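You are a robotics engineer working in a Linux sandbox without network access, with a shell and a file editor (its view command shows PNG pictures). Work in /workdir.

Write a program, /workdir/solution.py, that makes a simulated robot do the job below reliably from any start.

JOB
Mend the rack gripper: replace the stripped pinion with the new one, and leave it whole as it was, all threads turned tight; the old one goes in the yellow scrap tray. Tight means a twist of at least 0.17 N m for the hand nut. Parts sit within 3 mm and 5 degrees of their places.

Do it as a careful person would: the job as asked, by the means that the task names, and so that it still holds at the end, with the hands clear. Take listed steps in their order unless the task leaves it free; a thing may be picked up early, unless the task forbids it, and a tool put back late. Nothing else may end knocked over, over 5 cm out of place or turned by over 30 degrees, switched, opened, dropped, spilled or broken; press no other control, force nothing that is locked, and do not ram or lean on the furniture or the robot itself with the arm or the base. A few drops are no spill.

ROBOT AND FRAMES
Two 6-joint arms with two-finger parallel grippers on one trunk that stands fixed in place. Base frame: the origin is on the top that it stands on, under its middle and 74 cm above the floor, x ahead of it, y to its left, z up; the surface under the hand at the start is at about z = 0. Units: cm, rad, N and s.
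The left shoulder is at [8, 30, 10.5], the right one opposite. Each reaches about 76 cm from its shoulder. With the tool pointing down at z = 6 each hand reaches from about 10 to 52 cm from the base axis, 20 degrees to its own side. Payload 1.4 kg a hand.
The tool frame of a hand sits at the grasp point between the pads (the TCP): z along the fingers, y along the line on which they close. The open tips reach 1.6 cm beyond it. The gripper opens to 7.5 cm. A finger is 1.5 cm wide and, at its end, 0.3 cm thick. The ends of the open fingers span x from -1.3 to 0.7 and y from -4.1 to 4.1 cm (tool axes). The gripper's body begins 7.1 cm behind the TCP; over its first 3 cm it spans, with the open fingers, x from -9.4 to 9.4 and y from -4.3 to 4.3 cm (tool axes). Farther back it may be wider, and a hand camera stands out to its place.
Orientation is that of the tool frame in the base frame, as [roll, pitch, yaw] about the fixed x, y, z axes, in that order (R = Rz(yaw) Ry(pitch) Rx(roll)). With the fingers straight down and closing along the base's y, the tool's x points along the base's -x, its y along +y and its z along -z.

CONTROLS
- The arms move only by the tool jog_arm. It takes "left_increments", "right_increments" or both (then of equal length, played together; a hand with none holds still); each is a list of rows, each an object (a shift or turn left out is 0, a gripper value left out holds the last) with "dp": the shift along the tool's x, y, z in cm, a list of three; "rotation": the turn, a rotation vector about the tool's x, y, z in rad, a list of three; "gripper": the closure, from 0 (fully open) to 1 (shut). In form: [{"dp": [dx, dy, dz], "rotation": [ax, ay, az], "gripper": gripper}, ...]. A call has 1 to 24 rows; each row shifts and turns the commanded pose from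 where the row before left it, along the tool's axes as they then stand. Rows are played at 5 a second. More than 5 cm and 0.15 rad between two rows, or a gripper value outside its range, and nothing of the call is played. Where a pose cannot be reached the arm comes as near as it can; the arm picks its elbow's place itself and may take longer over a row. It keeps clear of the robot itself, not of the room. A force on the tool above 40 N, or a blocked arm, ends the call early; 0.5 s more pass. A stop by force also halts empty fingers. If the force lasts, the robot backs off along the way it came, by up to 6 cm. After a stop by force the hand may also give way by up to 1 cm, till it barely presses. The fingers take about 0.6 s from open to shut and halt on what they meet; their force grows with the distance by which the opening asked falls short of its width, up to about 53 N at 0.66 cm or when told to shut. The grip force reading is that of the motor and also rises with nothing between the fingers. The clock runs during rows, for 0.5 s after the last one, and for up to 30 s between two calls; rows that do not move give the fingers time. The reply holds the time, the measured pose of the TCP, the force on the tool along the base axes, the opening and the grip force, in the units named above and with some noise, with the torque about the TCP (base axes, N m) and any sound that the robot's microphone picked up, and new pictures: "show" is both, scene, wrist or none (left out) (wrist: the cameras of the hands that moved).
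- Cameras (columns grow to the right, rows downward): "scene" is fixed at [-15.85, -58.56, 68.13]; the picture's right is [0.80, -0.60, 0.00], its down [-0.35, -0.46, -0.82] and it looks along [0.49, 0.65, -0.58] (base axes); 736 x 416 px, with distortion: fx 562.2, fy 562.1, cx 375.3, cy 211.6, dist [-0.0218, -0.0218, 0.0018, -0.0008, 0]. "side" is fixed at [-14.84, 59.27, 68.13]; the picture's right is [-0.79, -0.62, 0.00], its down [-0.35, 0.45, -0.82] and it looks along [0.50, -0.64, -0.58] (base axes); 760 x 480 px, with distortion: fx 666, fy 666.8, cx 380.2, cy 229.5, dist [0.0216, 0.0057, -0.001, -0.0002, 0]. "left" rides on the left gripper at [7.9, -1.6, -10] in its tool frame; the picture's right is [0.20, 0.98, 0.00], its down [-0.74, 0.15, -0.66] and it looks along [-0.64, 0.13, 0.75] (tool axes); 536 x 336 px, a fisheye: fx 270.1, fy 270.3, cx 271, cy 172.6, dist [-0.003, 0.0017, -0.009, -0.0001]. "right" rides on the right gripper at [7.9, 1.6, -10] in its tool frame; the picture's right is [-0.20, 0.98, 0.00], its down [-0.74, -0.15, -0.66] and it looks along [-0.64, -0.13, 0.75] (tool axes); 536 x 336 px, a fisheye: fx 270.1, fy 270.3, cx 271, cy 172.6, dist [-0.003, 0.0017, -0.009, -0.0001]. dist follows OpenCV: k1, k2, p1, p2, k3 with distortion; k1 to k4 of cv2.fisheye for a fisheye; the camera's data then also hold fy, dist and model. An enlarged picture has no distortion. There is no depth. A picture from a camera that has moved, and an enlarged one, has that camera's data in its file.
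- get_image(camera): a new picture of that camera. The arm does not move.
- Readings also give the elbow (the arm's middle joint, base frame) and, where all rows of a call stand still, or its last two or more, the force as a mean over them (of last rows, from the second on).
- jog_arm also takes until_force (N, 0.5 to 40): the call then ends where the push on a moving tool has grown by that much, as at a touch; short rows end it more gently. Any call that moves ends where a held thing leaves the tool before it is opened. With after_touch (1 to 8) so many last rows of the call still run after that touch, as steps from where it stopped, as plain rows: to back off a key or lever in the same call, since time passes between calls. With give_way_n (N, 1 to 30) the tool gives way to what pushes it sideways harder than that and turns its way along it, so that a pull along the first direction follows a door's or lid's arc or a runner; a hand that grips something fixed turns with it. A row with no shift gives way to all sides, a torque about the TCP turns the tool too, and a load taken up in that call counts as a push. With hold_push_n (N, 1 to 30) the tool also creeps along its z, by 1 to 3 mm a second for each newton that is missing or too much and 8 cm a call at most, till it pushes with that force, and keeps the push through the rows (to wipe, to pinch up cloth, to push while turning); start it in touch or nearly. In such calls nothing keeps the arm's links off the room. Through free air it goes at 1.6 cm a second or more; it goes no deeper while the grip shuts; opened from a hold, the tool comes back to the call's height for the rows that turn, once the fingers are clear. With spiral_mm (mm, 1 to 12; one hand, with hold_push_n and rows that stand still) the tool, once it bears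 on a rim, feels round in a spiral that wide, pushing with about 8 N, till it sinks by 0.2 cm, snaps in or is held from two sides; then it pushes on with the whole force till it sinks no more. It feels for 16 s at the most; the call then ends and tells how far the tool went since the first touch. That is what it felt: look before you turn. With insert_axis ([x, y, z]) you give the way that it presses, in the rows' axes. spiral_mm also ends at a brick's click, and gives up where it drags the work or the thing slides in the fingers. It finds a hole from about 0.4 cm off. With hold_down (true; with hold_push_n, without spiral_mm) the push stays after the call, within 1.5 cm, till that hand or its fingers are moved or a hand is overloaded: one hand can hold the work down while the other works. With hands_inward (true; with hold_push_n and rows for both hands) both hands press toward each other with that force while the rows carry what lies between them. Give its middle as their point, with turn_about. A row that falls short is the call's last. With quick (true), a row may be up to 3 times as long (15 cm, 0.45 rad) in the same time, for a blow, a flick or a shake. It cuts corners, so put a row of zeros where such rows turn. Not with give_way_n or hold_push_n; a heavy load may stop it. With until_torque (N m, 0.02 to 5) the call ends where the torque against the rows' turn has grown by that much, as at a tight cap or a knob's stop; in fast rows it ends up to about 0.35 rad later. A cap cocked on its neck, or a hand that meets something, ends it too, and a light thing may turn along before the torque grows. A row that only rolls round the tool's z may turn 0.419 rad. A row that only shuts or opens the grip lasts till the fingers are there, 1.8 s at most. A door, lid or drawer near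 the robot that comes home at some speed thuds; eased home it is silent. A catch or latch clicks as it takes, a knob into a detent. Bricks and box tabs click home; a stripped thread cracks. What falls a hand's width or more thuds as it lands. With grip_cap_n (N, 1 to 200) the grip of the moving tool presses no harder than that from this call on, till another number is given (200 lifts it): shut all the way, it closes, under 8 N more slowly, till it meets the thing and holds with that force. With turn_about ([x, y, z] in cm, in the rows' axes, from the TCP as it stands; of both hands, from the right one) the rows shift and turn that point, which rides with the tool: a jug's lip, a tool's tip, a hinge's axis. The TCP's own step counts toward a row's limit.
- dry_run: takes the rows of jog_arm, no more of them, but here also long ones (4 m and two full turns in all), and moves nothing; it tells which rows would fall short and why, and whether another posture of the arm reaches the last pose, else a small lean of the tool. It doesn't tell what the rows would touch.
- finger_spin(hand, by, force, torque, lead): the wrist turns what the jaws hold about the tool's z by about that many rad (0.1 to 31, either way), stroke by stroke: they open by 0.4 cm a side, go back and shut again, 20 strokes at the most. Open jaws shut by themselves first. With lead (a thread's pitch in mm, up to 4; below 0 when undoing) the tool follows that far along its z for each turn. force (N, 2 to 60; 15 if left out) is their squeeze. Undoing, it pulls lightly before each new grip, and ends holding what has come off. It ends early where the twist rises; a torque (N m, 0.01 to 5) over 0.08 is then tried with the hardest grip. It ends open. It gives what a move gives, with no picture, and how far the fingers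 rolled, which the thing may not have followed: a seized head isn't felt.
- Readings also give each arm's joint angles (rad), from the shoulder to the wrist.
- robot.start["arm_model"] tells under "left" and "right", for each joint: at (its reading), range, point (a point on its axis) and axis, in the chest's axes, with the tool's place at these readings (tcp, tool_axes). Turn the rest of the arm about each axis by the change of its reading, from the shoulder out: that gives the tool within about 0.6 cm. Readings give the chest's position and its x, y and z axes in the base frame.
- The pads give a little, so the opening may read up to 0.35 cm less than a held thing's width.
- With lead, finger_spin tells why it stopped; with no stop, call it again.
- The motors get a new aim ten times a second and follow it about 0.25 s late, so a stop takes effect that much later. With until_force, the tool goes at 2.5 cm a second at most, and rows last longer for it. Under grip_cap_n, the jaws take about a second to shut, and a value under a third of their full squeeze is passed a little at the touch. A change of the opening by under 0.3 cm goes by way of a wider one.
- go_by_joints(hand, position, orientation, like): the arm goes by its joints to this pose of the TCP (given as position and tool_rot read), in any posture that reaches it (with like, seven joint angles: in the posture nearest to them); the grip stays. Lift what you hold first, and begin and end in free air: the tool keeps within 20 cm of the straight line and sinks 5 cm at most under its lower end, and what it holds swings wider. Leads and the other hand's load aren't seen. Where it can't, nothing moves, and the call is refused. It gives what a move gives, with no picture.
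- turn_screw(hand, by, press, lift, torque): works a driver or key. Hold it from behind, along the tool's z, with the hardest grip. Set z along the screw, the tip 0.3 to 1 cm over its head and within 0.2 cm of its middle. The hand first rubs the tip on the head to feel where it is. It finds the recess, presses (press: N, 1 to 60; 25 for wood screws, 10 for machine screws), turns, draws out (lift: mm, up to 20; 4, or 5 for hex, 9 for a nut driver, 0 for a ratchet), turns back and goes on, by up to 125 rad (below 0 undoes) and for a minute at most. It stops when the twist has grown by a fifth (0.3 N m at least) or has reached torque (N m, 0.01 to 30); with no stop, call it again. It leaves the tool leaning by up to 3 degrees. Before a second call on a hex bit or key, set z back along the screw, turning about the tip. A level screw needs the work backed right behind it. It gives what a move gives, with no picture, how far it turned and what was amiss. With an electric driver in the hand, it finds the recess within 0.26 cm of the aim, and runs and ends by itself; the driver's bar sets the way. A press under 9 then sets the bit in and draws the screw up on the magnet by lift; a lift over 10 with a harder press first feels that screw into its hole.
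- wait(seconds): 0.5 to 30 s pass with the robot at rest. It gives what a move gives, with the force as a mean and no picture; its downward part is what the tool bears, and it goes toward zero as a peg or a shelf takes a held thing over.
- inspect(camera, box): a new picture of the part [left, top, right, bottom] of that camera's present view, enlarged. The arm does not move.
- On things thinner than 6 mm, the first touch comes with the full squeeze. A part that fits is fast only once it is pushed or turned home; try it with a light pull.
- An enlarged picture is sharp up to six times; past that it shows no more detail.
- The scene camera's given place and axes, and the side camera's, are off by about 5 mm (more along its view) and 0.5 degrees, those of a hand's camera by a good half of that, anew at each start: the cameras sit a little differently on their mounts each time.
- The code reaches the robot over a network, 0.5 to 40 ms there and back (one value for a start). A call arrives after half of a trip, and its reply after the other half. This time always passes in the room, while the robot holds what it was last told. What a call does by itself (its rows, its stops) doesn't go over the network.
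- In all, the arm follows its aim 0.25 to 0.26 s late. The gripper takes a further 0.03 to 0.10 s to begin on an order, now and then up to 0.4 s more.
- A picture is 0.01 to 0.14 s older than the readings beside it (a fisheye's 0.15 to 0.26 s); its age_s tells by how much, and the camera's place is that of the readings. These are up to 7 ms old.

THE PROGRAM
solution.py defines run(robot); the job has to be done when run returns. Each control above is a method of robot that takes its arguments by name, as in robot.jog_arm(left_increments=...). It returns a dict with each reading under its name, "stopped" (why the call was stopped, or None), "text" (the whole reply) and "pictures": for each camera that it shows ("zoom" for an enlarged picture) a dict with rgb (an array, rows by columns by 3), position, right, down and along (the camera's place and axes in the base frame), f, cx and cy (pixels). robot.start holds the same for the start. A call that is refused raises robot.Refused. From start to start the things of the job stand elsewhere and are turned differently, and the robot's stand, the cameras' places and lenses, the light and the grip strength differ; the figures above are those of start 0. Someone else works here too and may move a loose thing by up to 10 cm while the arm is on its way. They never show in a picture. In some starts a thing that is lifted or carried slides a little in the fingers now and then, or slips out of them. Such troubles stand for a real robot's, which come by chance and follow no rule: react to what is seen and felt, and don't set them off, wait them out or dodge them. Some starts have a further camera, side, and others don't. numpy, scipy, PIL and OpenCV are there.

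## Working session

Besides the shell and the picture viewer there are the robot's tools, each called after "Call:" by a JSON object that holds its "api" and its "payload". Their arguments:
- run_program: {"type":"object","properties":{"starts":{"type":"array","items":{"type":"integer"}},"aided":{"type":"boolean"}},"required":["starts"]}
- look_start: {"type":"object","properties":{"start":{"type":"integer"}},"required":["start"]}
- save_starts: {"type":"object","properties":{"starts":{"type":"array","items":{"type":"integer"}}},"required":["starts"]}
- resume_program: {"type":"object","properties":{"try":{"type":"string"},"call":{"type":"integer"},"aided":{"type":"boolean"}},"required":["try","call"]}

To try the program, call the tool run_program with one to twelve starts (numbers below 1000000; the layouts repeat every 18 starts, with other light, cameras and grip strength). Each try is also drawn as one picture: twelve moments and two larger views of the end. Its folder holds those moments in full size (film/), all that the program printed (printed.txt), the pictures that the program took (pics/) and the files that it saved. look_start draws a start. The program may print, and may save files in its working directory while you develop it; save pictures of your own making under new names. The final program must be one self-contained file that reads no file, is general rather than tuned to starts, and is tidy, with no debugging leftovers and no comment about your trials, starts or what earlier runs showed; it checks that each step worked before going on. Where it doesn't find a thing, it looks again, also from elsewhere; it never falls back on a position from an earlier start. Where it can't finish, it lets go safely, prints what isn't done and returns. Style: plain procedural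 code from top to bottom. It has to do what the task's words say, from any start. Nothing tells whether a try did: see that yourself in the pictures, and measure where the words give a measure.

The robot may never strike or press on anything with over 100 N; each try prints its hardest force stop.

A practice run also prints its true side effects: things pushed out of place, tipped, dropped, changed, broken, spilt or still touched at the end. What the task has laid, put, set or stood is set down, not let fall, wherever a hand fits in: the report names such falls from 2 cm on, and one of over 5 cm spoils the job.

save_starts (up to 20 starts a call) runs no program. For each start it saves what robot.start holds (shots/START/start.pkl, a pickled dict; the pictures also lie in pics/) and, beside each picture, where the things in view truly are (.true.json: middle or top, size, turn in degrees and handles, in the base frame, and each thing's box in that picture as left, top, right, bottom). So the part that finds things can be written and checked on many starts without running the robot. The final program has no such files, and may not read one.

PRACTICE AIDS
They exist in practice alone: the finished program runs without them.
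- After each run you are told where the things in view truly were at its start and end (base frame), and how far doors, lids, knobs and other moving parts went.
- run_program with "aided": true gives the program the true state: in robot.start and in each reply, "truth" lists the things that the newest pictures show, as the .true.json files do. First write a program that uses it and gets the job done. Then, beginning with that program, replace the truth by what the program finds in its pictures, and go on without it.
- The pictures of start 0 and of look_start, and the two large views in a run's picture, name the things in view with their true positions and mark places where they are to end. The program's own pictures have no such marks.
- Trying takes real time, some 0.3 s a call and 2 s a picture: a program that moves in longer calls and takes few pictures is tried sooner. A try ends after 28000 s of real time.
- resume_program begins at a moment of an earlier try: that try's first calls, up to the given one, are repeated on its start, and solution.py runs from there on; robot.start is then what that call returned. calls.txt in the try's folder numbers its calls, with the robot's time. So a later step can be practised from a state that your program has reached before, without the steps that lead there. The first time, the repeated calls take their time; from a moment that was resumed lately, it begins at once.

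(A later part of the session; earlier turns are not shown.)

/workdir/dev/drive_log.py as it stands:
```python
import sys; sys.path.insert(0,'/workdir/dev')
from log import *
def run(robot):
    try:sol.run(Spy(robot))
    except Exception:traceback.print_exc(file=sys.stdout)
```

View /tmp/m.png

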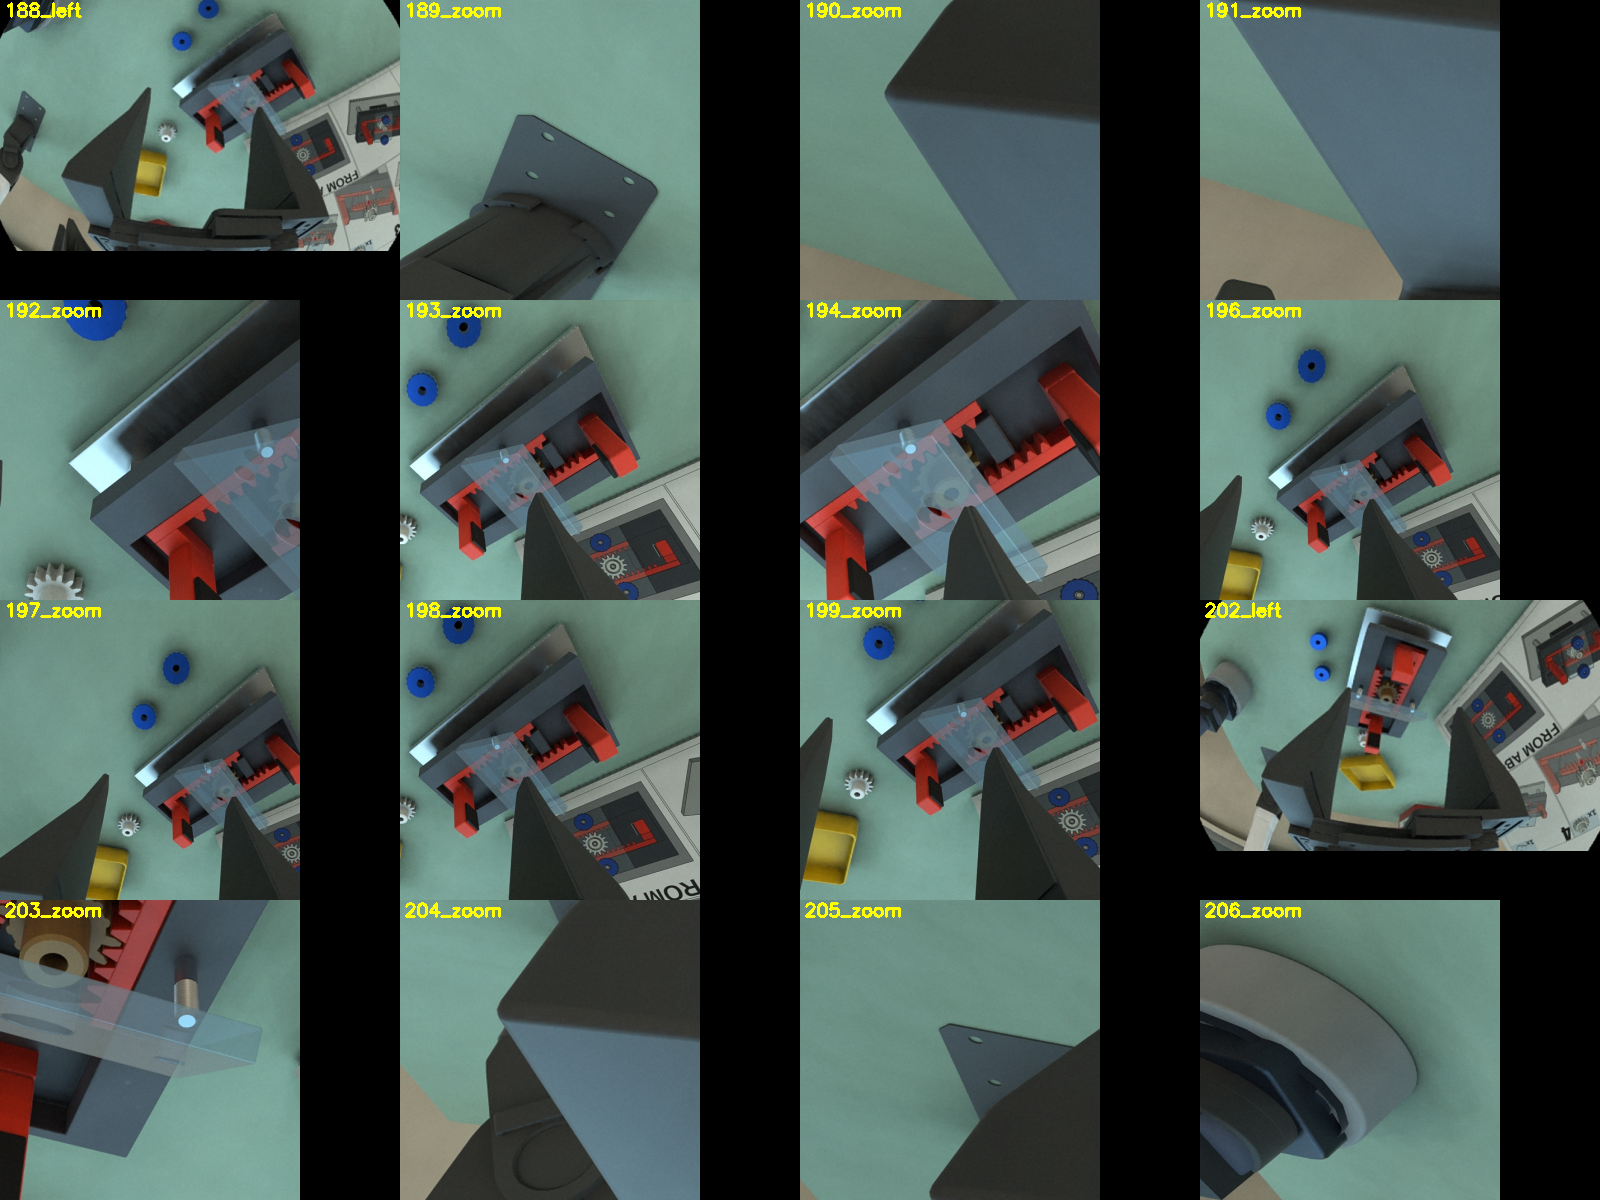

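```bash
cd /workdir && python3 -c "
import cv2,numpy as np
d='runs/037_start119/pics/'
n=['165_zoom','167_zoom','169_zoom','176_scene','177_side','478_left','483_zoom','484_zoom','485_zoom','492_zoom','494_zoom','495_zoom','497_zoom','498_zoom','517_left','522_zoom','523_zoom','524_zoom','529_zoom','530_zoom']
ims=[]
for k in n:
    im=cv2.imread(d+k+'.png');s=min(320/im.shape[1],300/im.shape[0]);im=cv2.resize(im,None,fx=s,fy=s,interpolation=cv2.INTER_AREA)
    c=np.zeros((300,320,3),'u1');c[:im.shape[0],:im.shape[1]]=im;cv2.putText(c,k,(4,16),0,.6,(0,255,255),2);ims.append(c)
cv2.imwrite('/tmp/m.png',np.vstack([np.hstack(ims[i:i+5]) for i in range(0,20,5)]))
"; cat dev/p8_handling.py
```

```text
# ---------------------------------------------------------------- handling parts

def grasp_for(robot, room, arm, part, pose, need=0.4, square=True):
    """The best tool pose for taking a part at this pose; None if the arm has none.

    A grasp that need not be square may lean against the part's axis; on the cover it may also be off the middle, and
    aslant across its width.
    """
    cover, depth = part["colour"] == "tinted", (part["height"] - part["grip"]) / 2
    yaws = (0, np.pi) if cover else YAWS + np.arctan2(pose[2, 1], pose[2, 0] + 1e-6)
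    fingers, bottom = hand_points(part["gape"]), carry(pose, part["outline"])[:, 2].min()
    pitches = [0] if square else np.arange(-20, 20) * np.pi / 20
    slants = product((0, -1.3, 1.3, -2.6, 2.6), (0, -0.2, 0.2, -0.38, 0.38)) if cover and not square else [(0, 0)]
    choices = []
    for yaw, pitch, (along, roll) in product(yaws, pitches, slants):
        T = pose @ downward([0, 0, part["grip"] + depth], yaw) @ frame([along, 0, 0], turn([0, pitch, 0]))
        T = T @ frame(rotation=turn([roll, 0, 0])) @ frame([0, 0, depth - TIP + abs(roll) * part["width"] / 2])
        sunk = max(bottom + 0.1 - carry(T, fingers)[:, 2].min(), 0)
        if np.pi - lean(T) < MOST_LEAN and sunk < depth + 0.1:
            cost = 6 * (abs(pitch) + abs(roll)) + 0.4 * abs(along) + 4 * sunk + 2 * abs(T[2, 1])
            choices.append((cost, raised(T, sunk)))
    return best_pose(robot, room, arm, choices, part, need)


def can_serve(robot, room, arm, part, pose, need):
    """Tells whether the arm can take the part at this pose, and bring it there if it holds it now."""
    with suppress(Trouble):
        if arm["held"] is part:
            placing_for(robot, room, arm, pose)
        return grasp_for(robot, room, arm, part, pose, need) is not None
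    return False


def free_spot(robot, room, part, arms):
    """A bare place near the housing where each of the arms can set the part down and take it again."""
    H = room["housing"]
    spare = CELL * cv2.distanceTransform(((ground(room, [part]) == 0) & room["bare"]).astype(np.uint8), cv2.DIST_L2, 5)
    spare -= part["radius"]
    costs = length(GRID - H[:2, 3] + [5, 0]) + 15 * np.maximum(2.6 - spare, 0) + 3 * np.maximum(12 - GRID[..., 0], 0)
    for other in room["parts"]:
        if other["colour"] == "white" and other is not part:
            costs += 3 * np.maximum(part["radius"] + 8 - length(GRID - other["pose"][:2, 3]), 0)
    for arm in arms:
        radii = length(GRID - arm["pivots"][0, :2])
        costs += 3 * np.maximum(radii - 34, 0) + 3 * np.maximum(19 - radii, 0)
    for need in (1.6, 0.4):
        left = np.where(spare > 1.2, costs, np.inf)
        for _ in range(15):
            cell = GRID[np.unravel_index(left.argmin(), left.shape)]
            pose = upright([*cell, 0], heading(H))
            if left.min() < np.inf and all(can_serve(robot, room, arm, part, pose, need) for arm in arms):
                return pose
            left[length(GRID - cell) < 3] = np.inf
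    raise Trouble(f"there is no free place for the {part['name']}")


def approach_housing(robot, room, arm, T):
    """Before the hand comes down to T among the housing's parts, see from above that it still stands there."""
    if T is not None and at_housing(room, T[:3, 3]) and length(meant_pose(arm)[:2, 3] - T[:2, 3]) > 5:
        travel(robot, room, arm, raised(T, max(12.8 - T[2, 3], 0)))
        take_bearings(robot, room, arm, 1.5)


def hover_over(robot, room, arm, part, choose):
    """Bring the open fingers exactly over a part; choose gives the grasp. Returns it, or None if the part is gone.

    Each pose on the way counts as refused till the hand has got there and has seen the part.
    """
    open_clear(robot, room, arm, part["gape"])
    approach_housing(robot, room, arm, choose())
    grasp = choose()
    for attempt in range(7):
        if grasp is None:
            return None
        before, rough = part["pose"], attempt == 0 and not part["seated"]
        by_base = polar(arm, before[:3, 3])[0] < 15
        clearance = max(1.6 if part["colour"] == "tinted" else 0.7, (5.5 if by_base else 2.2) * rough)
        hover = grasp @ frame([0, 0, carry(inverse(grasp), part_points(part))[:, 2].min() - TIP - clearance])
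        arm["refused"].append(hover)
        arrive(robot, room, arm, hover)
        if held_up(arm) > 1.1:
            raise Trouble(f"the hand met something over the {part['name']}")
        if at_housing(room, part["pose"][:3, 3]):
            take_bearings(robot, room, arm)
        if not part["seated"] and not sight_part(robot, room, arm["hand"], part, 2.5 if rough else 0.5):
            part["lost"] = True
            return None
        arm["refused"].pop()
        move = part["pose"] @ inverse(before)
        if part["colour"] != "tinted":
            axis = np.cross(before[:3, 2], part["pose"][:3, 2])
            move = frame(part["pose"][:3, 3], turn(axis)) @ frame(-before[:3, 3])
        miss = difference(move @ hover, true_pose(arm))
        alike = before[:3, 2] @ part["pose"][:3, 2] > 0.99
        slack = attempt * (0.03 if part["seated"] else 0.05)
        settled = length(miss[:2]) < 0.1 + slack and abs(miss[2]) < 0.3 + 1.3 * slack
        if alike and settled and abs(miss[5]) < 0.025 + 0.005 * attempt and not rough:
            return move @ grasp
        grasp = move @ grasp if attempt and alike and length(miss[:3]) < 1 else choose()
    arm["refused"].append(hover)
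    raise Trouble(f"the hand does not settle over the {part['name']}")


def pick_up(robot, room, arm, part, need, square):
    """Grip a part and lift it clear, unless it is not found where it was or cannot be reached after all."""
    make_ready(robot, room, arm)
    grasp = hover_over(robot, room, arm, part, lambda: grasp_for(robot, room, arm, part, part["pose"], need, square))
    if grasp is None:
        return
    glide(robot, arm, grasp)
    if held_up(arm) > 0.55:
        for other in room["parts"]:
            other["lost"] |= other is part or not other["seated"] and length(other["pose"][:2, 3] - grasp[:2, 3]) < 7
        raise Trouble(f"the fingers met something on their way down to the {part['name']}")
    part["squeezed"] = part["width"] - 0.7
    set_opening(robot, arm, part["squeezed"])
    if not -0.25 < arm["opening"] - part["width"] < 0.45:
        part["lost"] = True
        raise Trouble(f"the fingers have no proper hold of the {part['name']}")
    hold = inverse(true_pose(arm)) @ part["pose"]
    aside = carry(hold, [0, 0, (part["grip"] + part["height"]) / 2])[1]
    arm.update(held=part, hold=frame([0, -aside, 0]) @ hold)
    part["seated"] = False
    lowest = part_points(part)[:, 2].min()
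    shift_up(robot, arm, max(STUD_TOP + 0.7 - lowest, 0.8) if at_housing(room, part["pose"][:3, 3]) else 0.8)


def held_square(arm):
    return np.pi - lean(arm["hold"]) < 0.15 and abs(arm["hold"][0, 3]) < 0.8


def stance(arm):
    """The frame under the held part, in the tool's, that is level when the hand holds it as upright as it can."""
    hold = arm["hold"]
    axis = np.cross([0, 0, -1], hold[:3, 2])
    R = turn(-max(np.pi - lean(hold) - MOST_LEAN, 0) * axis / (length(axis) + 1e-9)) @ hold[:3, :3]
    points = carry(hold, arm["held"]["outline"]) @ R
    lowest = min(points[:, 2].min(), (hand_points(arm["opening"]) @ R)[:, 2].min())
    return frame(R @ [*points[:, :2].mean(0), lowest], R)


def let_go(robot, arm):
    part = arm["held"]
    shift_up(robot, arm, np.clip(held_up(arm) - 0.05, 0, 1))
    if not part["seated"]:
        part["pose"] = true_pose(arm) @ arm["hold"]
    arm["held"] = None
    set_opening(robot, arm, part["gape"])
    shift_up(robot, arm, max(part_points(part)[:, 2].max() + 0.8 + TIP - meant_pose(arm)[2, 3], 0), 0.8)


def placing_for(robot, room, arm, goal, yaws=YAWS, need=0.4):
    below = inverse(stance(arm))
    tool = best_pose(robot, room, arm, [(0, goal @ upright([0, 0, 0], yaw) @ below) for yaw in yaws], arm["held"], need)
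    if tool is None:
        raise Trouble(f"the {arm['hand']} hand cannot bring the {arm['held']['name']} to its place")
    return tool


def touch_down(robot, arm, depth):
    """Go down in steps till the hand no longer follows; tells whether that happened within this depth."""
    for _ in range(int(depth / 0.5)):
        before = held_up(arm)
        shift_up(robot, arm, -0.5, 0.3)
        if held_up(arm) > max(before + 0.23, 0.35):
            return True
    return False


def set_down(robot, room, arm, goal):
    """Lower the held part till it stands at goal, let it go and see how it lies."""
    part = arm["held"]
    travel(robot, room, arm, raised(placing_for(robot, room, arm, goal), 2.6))
    check_hold(robot, room, arm)
    tool = raised(placing_for(robot, room, arm, goal), 2.6)
    if length(difference(tool, meant_pose(arm))[3:]) > 0.1:
        travel(robot, room, arm, tool)
    shift_up(robot, arm, -0.6, 0.3)
    if not touch_down(robot, arm, 6) or (true_pose(arm) @ stance(arm))[2, 3] > goal[2, 3] + 3.2:
        room["bare"] &= length(GRID - goal[:2, 3]) > part["radius"]
        raise Trouble(f"the {part['name']} does not come to stand where it should")
    let_go(robot, arm)
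    if lean(part["pose"]) < 0.6:
        part["pose"] = upright([*part["pose"][:2, 3], part_points(part)[:, 2].min()], heading(part["pose"]))
    part["lost"] = not sight_part(robot, room, arm["hand"], part, 0.8)


def take(robot, room, part, wanted):
    """Get the part squarely into the wanted arm's hand; if need be, by way of the table and the other arm."""
    arms = sorted(room["arms"].values(), key=lambda arm: arm is not wanted)
    for _ in range(8):
        if part["lost"]:
            find_part(robot, room, part)
        kinds = [(-3, True)] if part["seated"] else [(0.4, True), (0.4, False), (0, False), (-3, False)]
        ways = sorted(product(kinds, arms), key=lambda way: refusals(way[1], part["pose"], [12, 12, 30, 9, 9, 9]) > 1)
        able = ((arm, *kind) for kind, arm in ways
                if grasp_for(robot, room, arm, part, part["pose"], *kind) is not None)
        arm, need, square = next(able, (None, 0, False))
        if arm is None:
            part["lost"] = True
            raise Trouble(f"neither hand can get at the {part['name']}")
        pick_up(robot, room, arm, part, need, square)
        if arm["held"]:
            if arm is wanted and held_square(arm):
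                return
            set_down(robot, room, arm, free_spot(robot, room, part, [arm, wanted]))
    raise Trouble(f"the {part['name']} cannot be picked up")


def press_home(robot, arm, tool, entries):
    """Lower the held part to the tool pose, pausing where it has entered by a little; tells whether it got there."""
    for height in entries:
        glide(robot, arm, raised(tool, height - 0.55), 0.25)
        if held_up(arm) > 0.35:
            return False
    glide(robot, arm, raised(tool, -0.3), 0.3)
    return true_pose(arm)[2, 3] < tool[2, 3] + 0.25


def seat(robot, room, arm, place, entries):
    """Put the held part on its pin or studs, at this place in the housing; its foot meets them at the entries."""
    part, entries = arm["held"], np.subtract(entries, place[2, 3])
    yaws = (0, np.pi) if part["colour"] == "tinted" else YAWS
    approach_housing(robot, room, arm, placing_for(robot, room, arm, room["housing"] @ place, yaws, -3))
    for k, nudge in enumerate(np.r_[np.zeros((1, 6)), circle(0, 0, 0, -0.11, 4), circle(0, 0, 0, 0.17, 5)][:, :3]):
        aimed = place @ upright(nudge, 0.04 * wrap(k, 3) * (part["colour"] == "white"))
        for attempt in range(5):
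            tool = placing_for(robot, room, arm, room["housing"] @ aimed, yaws, -3)
            arrive(robot, room, arm, raised(tool, entries[0] + 0.5))
            take_bearings(robot, room, arm)
            if not (check_hold(robot, room, arm) and held_square(arm)):
                raise Trouble(f"the {part['name']} does not lie right in the fingers")
            tool = placing_for(robot, room, arm, room["housing"] @ aimed, yaws, -3)
            miss = difference(raised(tool, entries[0] + 0.5), true_pose(arm))
            if length(miss[:2]) < 0.06 + 0.015 * attempt and length(miss[3:]) < 0.02 + 0.005 * attempt:
                break
        if press_home(robot, arm, tool, entries):
            part.update(pose=room["housing"] @ place, seated=True)
            return
        glide(robot, arm, raised(tool, entries[0] + 0.7))
    raise Trouble(f"the {part['name']} does not go into its place")


def confirm_seat(robot, room, arm, part):
    correct_aim(arm, 0.8)
    part["lost"] = True
    take_bearings(robot, room, arm)
    part["lost"] = not sight_part(robot, room, arm["hand"], part, 0.5)
    if part["lost"] or not part["seated"]:
        raise Trouble(f"the {part['name']} does not sit in its place")


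def push_rack(robot, room, arm, side, shift, miss):
    """Shut the jaws loosely around the place where a rack's finger belongs, which slides it there."""
    def goal():
        poses = [room["housing"] @ downward([0, side * (FINGER_Y + shift), 8.9 + TIP], yaw) for yaw in (0, np.pi)]
        return min(poses, key=lambda T: abs(wrap(heading(T) - polar(arm, T[:3, 3])[1])))

    gape = 2.6 + 2 * abs(miss)
    open_clear(robot, room, arm, gape)
    for _ in range(2):
        arrive(robot, room, arm, raised(goal(), 1.7))
        take_bearings(robot, room, arm)
    glide(robot, arm, goal())
    if held_up(arm) < 0.55:
        for opening in (1.9, 1.45, gape):
            set_opening(robot, arm, opening)
    shift_up(robot, arm, 2.2, 0.8)


# ---------------------------------------------------------------- threads

def stroke_ends(arm, place):
    """The yaws between which the hand can turn about this place in one stroke."""
    yaws = polar(arm, place)[1] + np.arange(-2.3, 2.31, 0.08)
    stops = np.flatnonzero([True] + [joints_for(arm, downward(place, yaw), 0.05) is None for yaw in yaws] + [True])
    widest = np.diff(stops).argmax()
    if stops[widest + 1] - stops[widest] < 8:
        raise Trouble(f"the {arm['hand']} hand cannot turn at the stud")
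    return yaws[stops[widest]], yaws[stops[widest + 1] - 2]


def hand_yaw(arm):
    here = meant_pose(arm)
    return polar(arm, here[:3, 3])[1] + wrap(heading(here) - polar(arm, here[:3, 3])[1])


def stroke(robot, arm, place, yaw, opening=None, lift=0.0, **options):
    """Set the fingers, then turn, higher by lift, about the upright line through the place; ends there at this yaw."""
    here, first = meant_pose(arm), hand_yaw(arm)
    shares = np.cumsum(np.r_[0.35, np.ones(int(abs(yaw - first) / 0.36)), 0.35])
    poses = [downward(here[:3, 3] + share * (place - here[:3, 3]), first + share * (yaw - first))
             for share in shares / shares[-1]]
    if lift:
        poses = [raised(pose, lift) for pose in [here, here] + poses + poses[-1:]] + poses[-1:]
    return play(robot, arm, [leaning_joints(arm, pose) for pose in poses], opening, **options)


def turn_back(robot, arm, nut, yaw):
    """Let go of the nut and turn to this yaw, with the fingertips above the pinion's hub."""
    stroke(robot, arm, nut_grasp(nut), yaw, nut["gape"], 0.7)
    correct_aim(arm, 0.5)


def nut_grasp(nut):
    return nut["pose"][:3, 3] + [0, 0, nut["grip"] + TIP]


def comes_off(robot, arm):
    """Pull lightly on the nut; tells whether it follows."""
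    before = true_pose(arm)[2, 3]
    for least in (0.08, 0.45):
        shift_up(robot, arm, 0.55, 0.3)
        if true_pose(arm)[2, 3] - before < least:
            return False
    return True


def get_to_nut(robot, room, arm, nut):
    """Lower the open fingers around a nut on its stud; returns the ends of a stroke."""
    make_ready(robot, room, arm)
    ends = stroke_ends(arm, nut_grasp(nut) + [0, 0, 1.5])
    yaw = np.clip(heading(room["housing"]), ends[0] + 0.2, ends[1] - 0.2)
    glide(robot, arm, hover_over(robot, room, arm, nut, lambda: downward(nut_grasp(nut), yaw)), 0.5)
    if held_up(arm) > 0.55:
        raise Trouble(f"the fingers met something on their way down to the {nut['name']}")
    return ends


def unscrew(robot, room, arm, nut):
    """Turn a nut off its stud; ends holding it above the stud."""
    first, last = get_to_nut(robot, room, arm, nut)
    top = DECK + 0.8 + THREAD_LENGTH
    for _ in range(int(60 / (last - first))):
        turn_back(robot, arm, nut, first)
        nut["pose"] = raised(nut["pose"], min(THREAD_LEAD * (last - first), top - nut["pose"][2, 3]))
        nut["squeezed"] = nut["width"] - 0.7
        stroke(robot, arm, nut_grasp(nut), last, nut["squeezed"])
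        if arm["opening"] < nut["width"] - 0.3:
            raise Trouble(f"the fingers have no proper hold of the {nut['name']}")
        if nut["pose"][2, 3] > top - 0.05:
            hold = inverse(true_pose(arm)) @ upright([*true_pose(arm)[:2, 3], nut["pose"][2, 3]])
            if comes_off(robot, arm):
                arm.update(held=nut, hold=hold)
                nut["seated"] = False
                return shift_up(robot, arm, 0.5)
    raise Trouble(f"the {nut['name']} does not come off")


def tighten(robot, arm, nut, first):
    """Turn on in small steps; tells whether the twist on the nut has risen well above what counts as tight."""
    if hand_yaw(arm) < first + 0.8:
        turn_back(robot, arm, nut, first + 1.2)
        set_opening(robot, arm, 0)
    twists, tight = [0], False
    while len(twists) < 10 and not tight:
        twists.append(stroke(robot, arm, nut_grasp(nut), hand_yaw(arm) - 0.08)[arm["hand"] + "_moment"][2])
        tight = twists[-1] > 0.33 or min(twists[-2:]) > 0.28
    play(robot, arm, [0.7 * arm["joints"] + 0.3 * arm["meant"]])
    return tight


def screw_on(robot, arm, nut):
    """Turn a nut down its stud till it is tight; the fingers are around it."""
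    first, last = stroke_ends(arm, nut_grasp(nut) + [0, 0, 1.5])
    for _ in range(int(70 / (last - first))):
        begin = hand_yaw(arm)
        reply = stroke(robot, arm, nut_grasp(nut) - [0, 0, 0.1], first, nut["width"] - 0.7, until_torque=0.15)
        if arm["opening"] < nut["width"] - 0.3:
            raise Trouble(f"the fingers have no proper hold of the {nut['name']}")
        nut["pose"] = raised(nut["pose"], max(THREAD_LEAD * (hand_yaw(arm) - begin), DECK + 0.8 - nut["pose"][2, 3]))
        if reply["stopped"] and tighten(robot, arm, nut, first):
            return
        turn_back(robot, arm, nut, last)
    raise Trouble(f"the {nut['name']} does not get tight")
```

View /tmp/m.png

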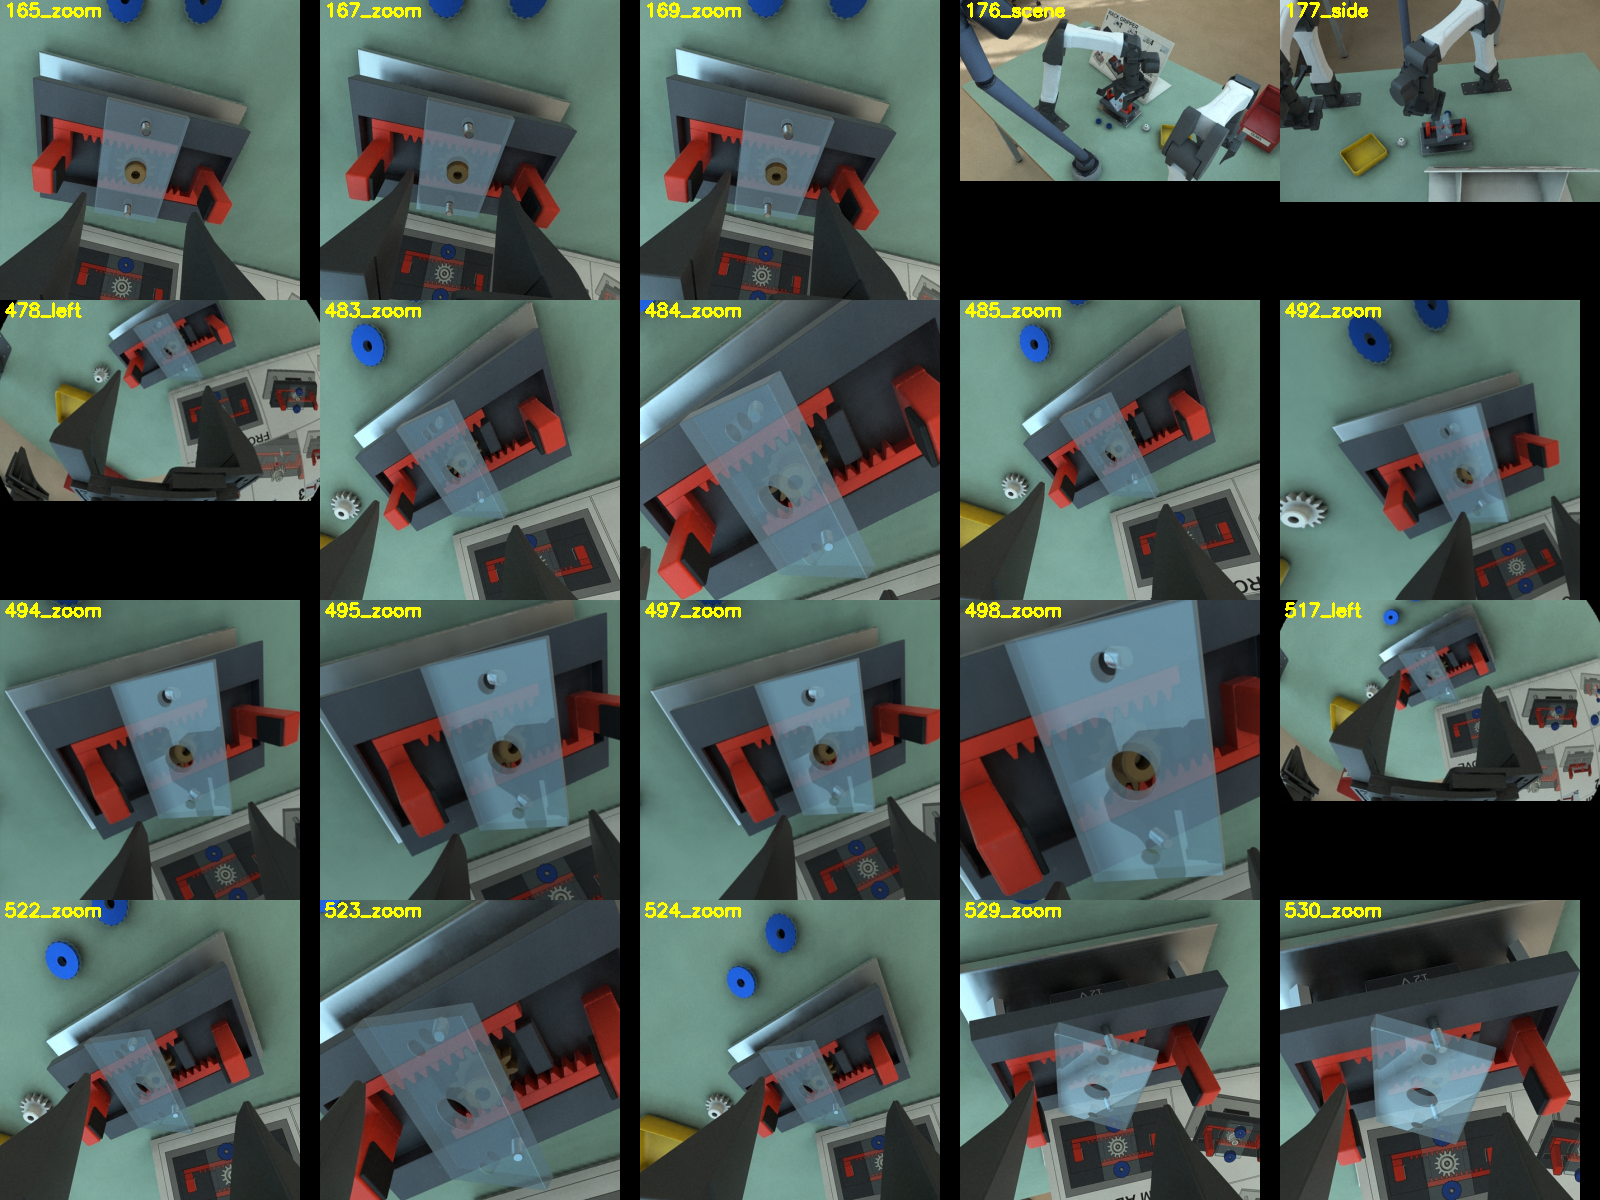

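```bash
cd /workdir && python3 -c "
import cv2,numpy as np,glob,json
d='runs/037_start119/pics/'
n=sorted(glob.glob(d+'*_side.png'));n=[k for k in n if 160<int(k.split('/')[-1][:3])<530]
ims=[]
for k in n:
    im=cv2.imread(k)[230:400,320:490];im=cv2.resize(im,None,fx=1.6,fy=1.6,interpolation=cv2.INTER_CUBIC)
    cv2.putText(im,k.split('/')[-1][:3],(4,16),0,.6,(0,255,255),2);ims.append(im)
while len(ims)%6:ims.append(ims[0]*0)
cv2.imwrite('/tmp/m.png',np.vstack([np.hstack(ims[i:i+6]) for i in range(0,len(ims),6)]))
"; awk '$4!="inspect"' runs/037_start119/calls.txt | awk '$1>140 && $1<490' | tr '\n' ';'
```

```text
142 298.2 s jog_arm;143 299.2 s jog_arm;144 301.3 s jog_arm;145 303.7 s jog_arm;146 304.6 s jog_arm;147 304.7 s get_image;148 304.7 s get_image;157 316.1 s jog_arm;158 317.1 s jog_arm;159 317.1 s get_image;170 344.7 s jog_arm;171 344.7 s get_image;182 377.7 s get_image;183 377.8 s get_image;192 387.8 s jog_arm;193 387.8 s get_image;204 414.6 s get_image;205 414.6 s get_image;214 425.9 s jog_arm;215 431.4 s jog_arm;216 432.1 s jog_arm;218 436.6 s jog_arm;220 441.0 s jog_arm;221 441.1 s get_image;222 441.4 s get_image;223 441.5 s get_image;232 453.4 s jog_arm;233 458.2 s jog_arm;234 458.2 s get_image;240 475.3 s get_image;241 475.4 s get_image;250 486.5 s jog_arm;251 486.5 s get_image;262 524.8 s get_image;263 524.9 s get_image;272 539.7 s jog_arm;273 539.7 s get_image;276 544.7 s get_image;277 544.8 s get_image;286 556.1 s jog_arm;287 558.5 s jog_arm;288 558.5 s get_image;289 559.1 s get_image;290 559.2 s get_image;299 570.7 s jog_arm;300 576.2 s jog_arm;301 577.3 s jog_arm;302 577.3 s get_image;307 585.0 s get_image;308 585.1 s get_image;317 599.7 s jog_arm;318 600.9 s jog_arm;319 605.5 s jog_arm;320 605.5 s get_image;326 617.0 s jog_arm;327 622.4 s jog_arm;328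 623.4 s jog_arm;329 623.4 s get_image;340 644.5 s get_image;341 644.5 s get_image;350 656.9 s jog_arm;351 656.9 s get_image;362 696.5 s jog_arm;363 696.5 s get_image;374 731.2 s get_image;375 731.3 s get_image;384 741.6 s jog_arm;385 741.6 s get_image;396 770.7 s get_image;397 770.8 s get_image;406 781.7 s jog_arm;407 785.9 s jog_arm;408 785.9 s get_image;410 789.3 s get_image;411 789.3 s get_image;420 801.0 s jog_arm;421 805.8 s jog_arm;422 805.8 s get_image;428 826.3 s get_image;429 826.4 s get_image;438 837.8 s jog_arm;439 837.8 s get_image;447 851.0 s get_image;448 851.1 s get_image;449 857.0 s jog_arm;450 858.0 s jog_arm;451 863.7 s jog_arm;452 866.2 s jog_arm;454 871.6 s jog_arm;457 874.6 s jog_arm;460 877.4 s jog_arm;461 878.3 s jog_arm;462 880.4 s jog_arm;463 881.4 s jog_arm;464 882.7 s jog_arm;465 882.7 s get_image;466 882.8 s get_image;475 897.8 s jog_arm;476 900.4 s jog_arm;477 904.6 s jog_arm;478 904.7 s get_image;486 915.1 s get_image;487 915.2 s get_image;488 917.0 s jog_arm;489 921.4 s jog_arm;
```

View /tmp/m.png

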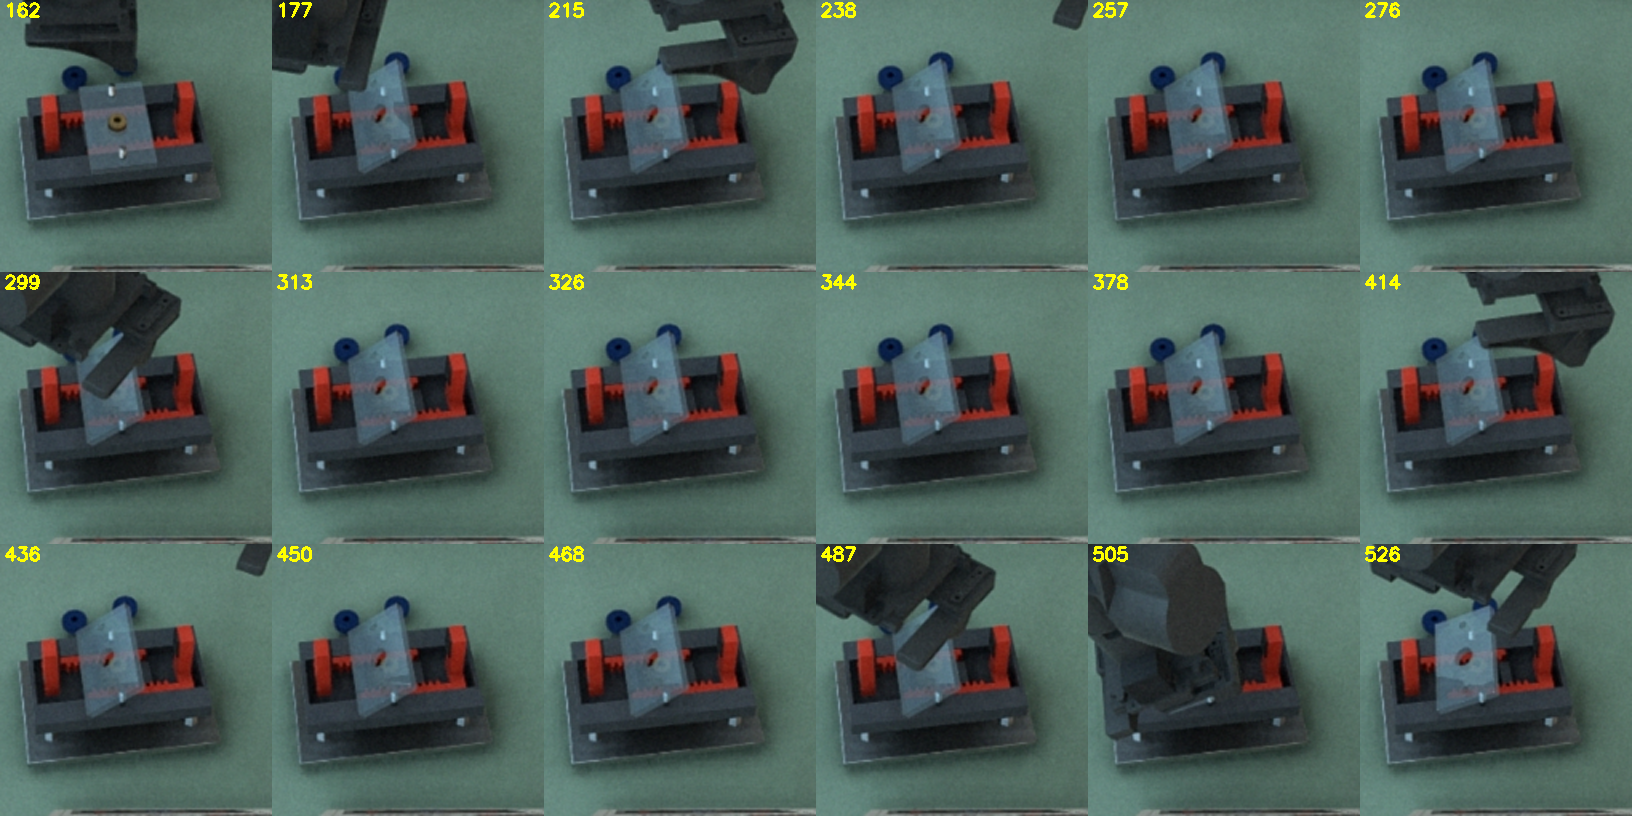

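```bash
cd /workdir && for d in runs/03[0-9]_*; do t=$(grep -c Trouble $d/printed.txt 2>/dev/null); if [ "$t" != "0" ]; then echo "$d: $(tr '\n' '|' < $d/printed.txt | cut -c1-300)"; fi; done; cp dev/drive_log.py solution.py; cat dev/dbg.py | head -40; cat dev/t_cov.py
```

```text
runs/030_start111: Trouble: neither hand can get at the new pinion|Trouble: neither hand can get at the new pinion|Trouble: neither hand can get at the new pinion|Trouble: neither hand can get at the new pinion|Trouble: neither hand can get at the new pinion|Trouble: neither hand can get at the new pinion|Trouble: nei
runs/031_start111: Trouble: the left arm did not get there: out of reach|Trouble: the left arm did not get there: out of reach|True|
runs/032_start111: Trouble: the left arm did not get there: out of reach|True|
runs/032_start39: Trouble: the left arm did not get there: out of reach|True|
runs/034_start39: Trouble: neither hand can get at the new pinion|Trouble: neither hand can get at the new pinion|Trouble: neither hand can get at the new pinion|Trouble: neither hand can get at the new pinion|Trouble: neither hand can get at the new pinion|Trouble: neither hand can get at the new pinion|Trouble: nei
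runs/034_start75: Trouble: neither hand can get at the new pinion|Trouble: neither hand can get at the new pinion|Trouble: neither hand can get at the new pinion|Trouble: neither hand can get at the new pinion|Trouble: neither hand can get at the new pinion|Trouble: neither hand can get at the new pinion|Trouble: nei
runs/035_start111: Trouble: the left arm did not get there: stopped in row 5 (left hand): the force on the tool passed its limit at 44 N (the readings are from after the stop) (hand on the robot's body); the commanded pose is now the measured one|True|
runs/035_start39: Trouble: the left arm did not get there: stopped in row 6 (left hand): the force on the tool passed its limit at 42 N (the readings are from after the stop) (hand on the robot's body); the commanded pose is now the measured one|Trouble: neither hand can get at the new pinion|Trouble: the left hand h
runs/035_start75: Trouble: the left arm did not get there: stopped in row 2 (left hand): the force on the tool passed its limit at 43 N (the readings are from after the stop) (hand on the robot's body); the commanded pose is now the measured one|True|
runs/037_start118: Trouble: the left arm did not get there: stopped in row 1 (left hand): the held thing left the tool; the commanded pose is now the measured one|Trouble: the near nut slipped out of the fingers|Done.|
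runs/037_start119: Trouble: the near nut slipped out of the fingers|Trouble: the cover slipped out of the fingers|Trouble: the cover is nowhere to be seen|Trouble: the cover slipped out of the fingers|Done.|
import sys,pickle,os; sys.path.insert(0,'/workdir/dev')
import sol
from sol import *
np.set_printoptions(precision=2,suppress=True,linewidth=200)
def show(d): return np.r_[d[:3],np.degrees(d[3:6])]
def overlay(pic,T,shape,im=None,k=2,col=None):
    if im is None: im=cv2.resize(pic['rgb'][:,:,::-1].astype('u1'),None,fx=k,fy=k,interpolation=cv2.INTER_CUBIC)
    e=visible_edges(pic,T,shape)
    if len(e):
        px,n=edge_pixels(pic,T,e);off,s=nearest_edges(pic,px,n,3)
        for u,o,g in zip(px,off,s):cv2.circle(im,(int(u[0]*k+k/2),int(u[1]*k+k/2)),2,col or((0,255,0) if abs(o)<1.2 and g>1.8 else (255,0,255)),-1)
    return im
def truth(r,names=('hand nut','gear cover','stripped pinion','new pinion','finger rack')):
    return '; '.join(f"{t['name']} {t['centre']} y{t['yaw']} t{t['tilt']}" for t in r.get('truth',[]) if t['name'] in names)
from dbg import *
import glob,re,time
FACE=np.r_[rectangle(4.0,2.4,.4,.6),rectangle(2.3,1.4,.4,.6)]
def shown(p,T):
    e=visible_edges(p,T,(FACE,[]));ray=p['pose'][:3,3]-T[:3,3]
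    if not len(e):return 0,0,0
    u,v=project(p,carry(T,e[:,:3])).round().astype(int).T
    return len(e)/len(FACE),abs(T[:3,2]@ray)/length(ray),colour_mask(p,'tinted')[v,u].mean()
def cases(pat,what='search|sight'):
  for d in sorted(glob.glob('/workdir/runs/'+pat)):
    t=open(d+'/log.txt').read();room=pickle.load(open(sorted(glob.glob(d+'/room*.pkl'))[0],'rb'))
    for m in re.finditer(r'^\s*(\d+)\s+\d+\s+(%s) (\w+) cover (.*)true \[(.*)\] y(\S+) t(\d+)'%what,t,re.M):
        n=int(m[1])
        if not os.path.exists(f'{d}/f{n:03d}.pkl'):continue
        p,g,r,tru=pickle.load(open(f'{d}/f{n:03d}.pkl','rb'));p['green']=room['cameras'][m[3]]['green']
        yield d[14:],n,m[2],m[3],p,r,np.array(eval(m[5])),int(m[7])
if __name__=='__main__':
  rows=[]
  for d,n,kind,c,p,r,C,tilt in cases(sys.argv[1]):
    if r[1]<.45:continue
    T=r[0];miss=length(carry(T,[0,0,.4])-C);dt=abs(min(np.degrees(lean(T)),180-np.degrees(lean(T)))-min(tilt,180-tilt))
    rows.append((miss<2.5 and dt<8,'%s %d %s %s q%.2f miss %.1f dt %.0f seen %.2f cos %.2f tint %.2f'%(d,n,kind,c,r[1],miss,dt,*shown(p,T)),*shown(p,T),r[1]))
  good=np.array([r[2:] for r in rows if r[0]]);print(len(good),'true: seen',np.sort(good[:,0])[:6],'area',np.sort(good[:,0]*good[:,1])[:6],'tint',np.sort(good[:,2])[:6],'q',np.sort(good[:,3])[:6])
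  for r in rows:
    if not r[0]:print(r[1])
```

Call:
{"api": "run_program", "payload": {"starts": [119], "aided": true}}

```text
start 119: the program ran to its end; ended at 738 s after 365 calls; force stops 0; side effects: none; picture: runs/038_start119/film.png
truly, at the start (base frame, cm): finger rack middle [29.7, 11.8, 7.0], turned -90.0 degrees; finger rack middle [28.3, 8.2, 7.0], turned 90.0 degrees; new pinion middle [28.7, -4.9, 1.2], turned -47.0 degrees; gear cover middle [29.0, 10.0, 5.6], turned -90.0 degrees; hand nut middle [25.7, 10.0, 6.6], turned -90.0 degrees; hand nut middle [32.3, 10.0, 6.6], turned -90.0 degrees; stripped pinion middle [29.0, 10.0, 5.3], turned -90.0 degrees; yellow scrap tray top [32.1, -17.1, 0.4], turned -56.0 degrees; leaflet middle [51.1, 23.1, 13.3], turned -97.0 degrees; scrap tray middle [32.1, -17.1, 1.5], turned -56.0 degrees; gripper housing middle [29.0, 10.0, 3.6], turned -90.0 degrees; parts bin middle [62.0, -42.0, 6.3], turned -94.0 degrees; steel parts dish middle [63.0, 60.0, 2.1], turned -90.0 degrees
truly, at the end (base frame, cm): finger rack middle [29.7, 11.8, 7.0], turned -90.0 degrees; finger rack middle [28.3, 8.2, 7.0], turned 90.0 degrees; new pinion middle [29.0, 10.0, 5.3], turned -39.0 degrees; gear cover middle [29.1, 10.1, 5.6], turned -90.0 degrees; hand nut middle [25.7, 10.0, 6.6], turned -45.0 degrees; hand nut middle [32.3, 10.0, 6.6], turned -76.0 degrees; stripped pinion middle [31.9, -16.6, 1.6], turned -141.0 degrees; yellow scrap tray top [32.2, -17.1, 0.4], turned -56.0 degrees; scrap tray middle [32.2, -17.1, 1.5], turned -56.0 degrees; gripper housing middle [29.0, 10.0, 3.6], turned -90.0 degrees; leaflet middle [51.1, 23.1, 13.3], turned -97.0 degrees; parts bin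 middle [62.0, -42.0, 6.3], turned -94.0 degrees
Done.
```

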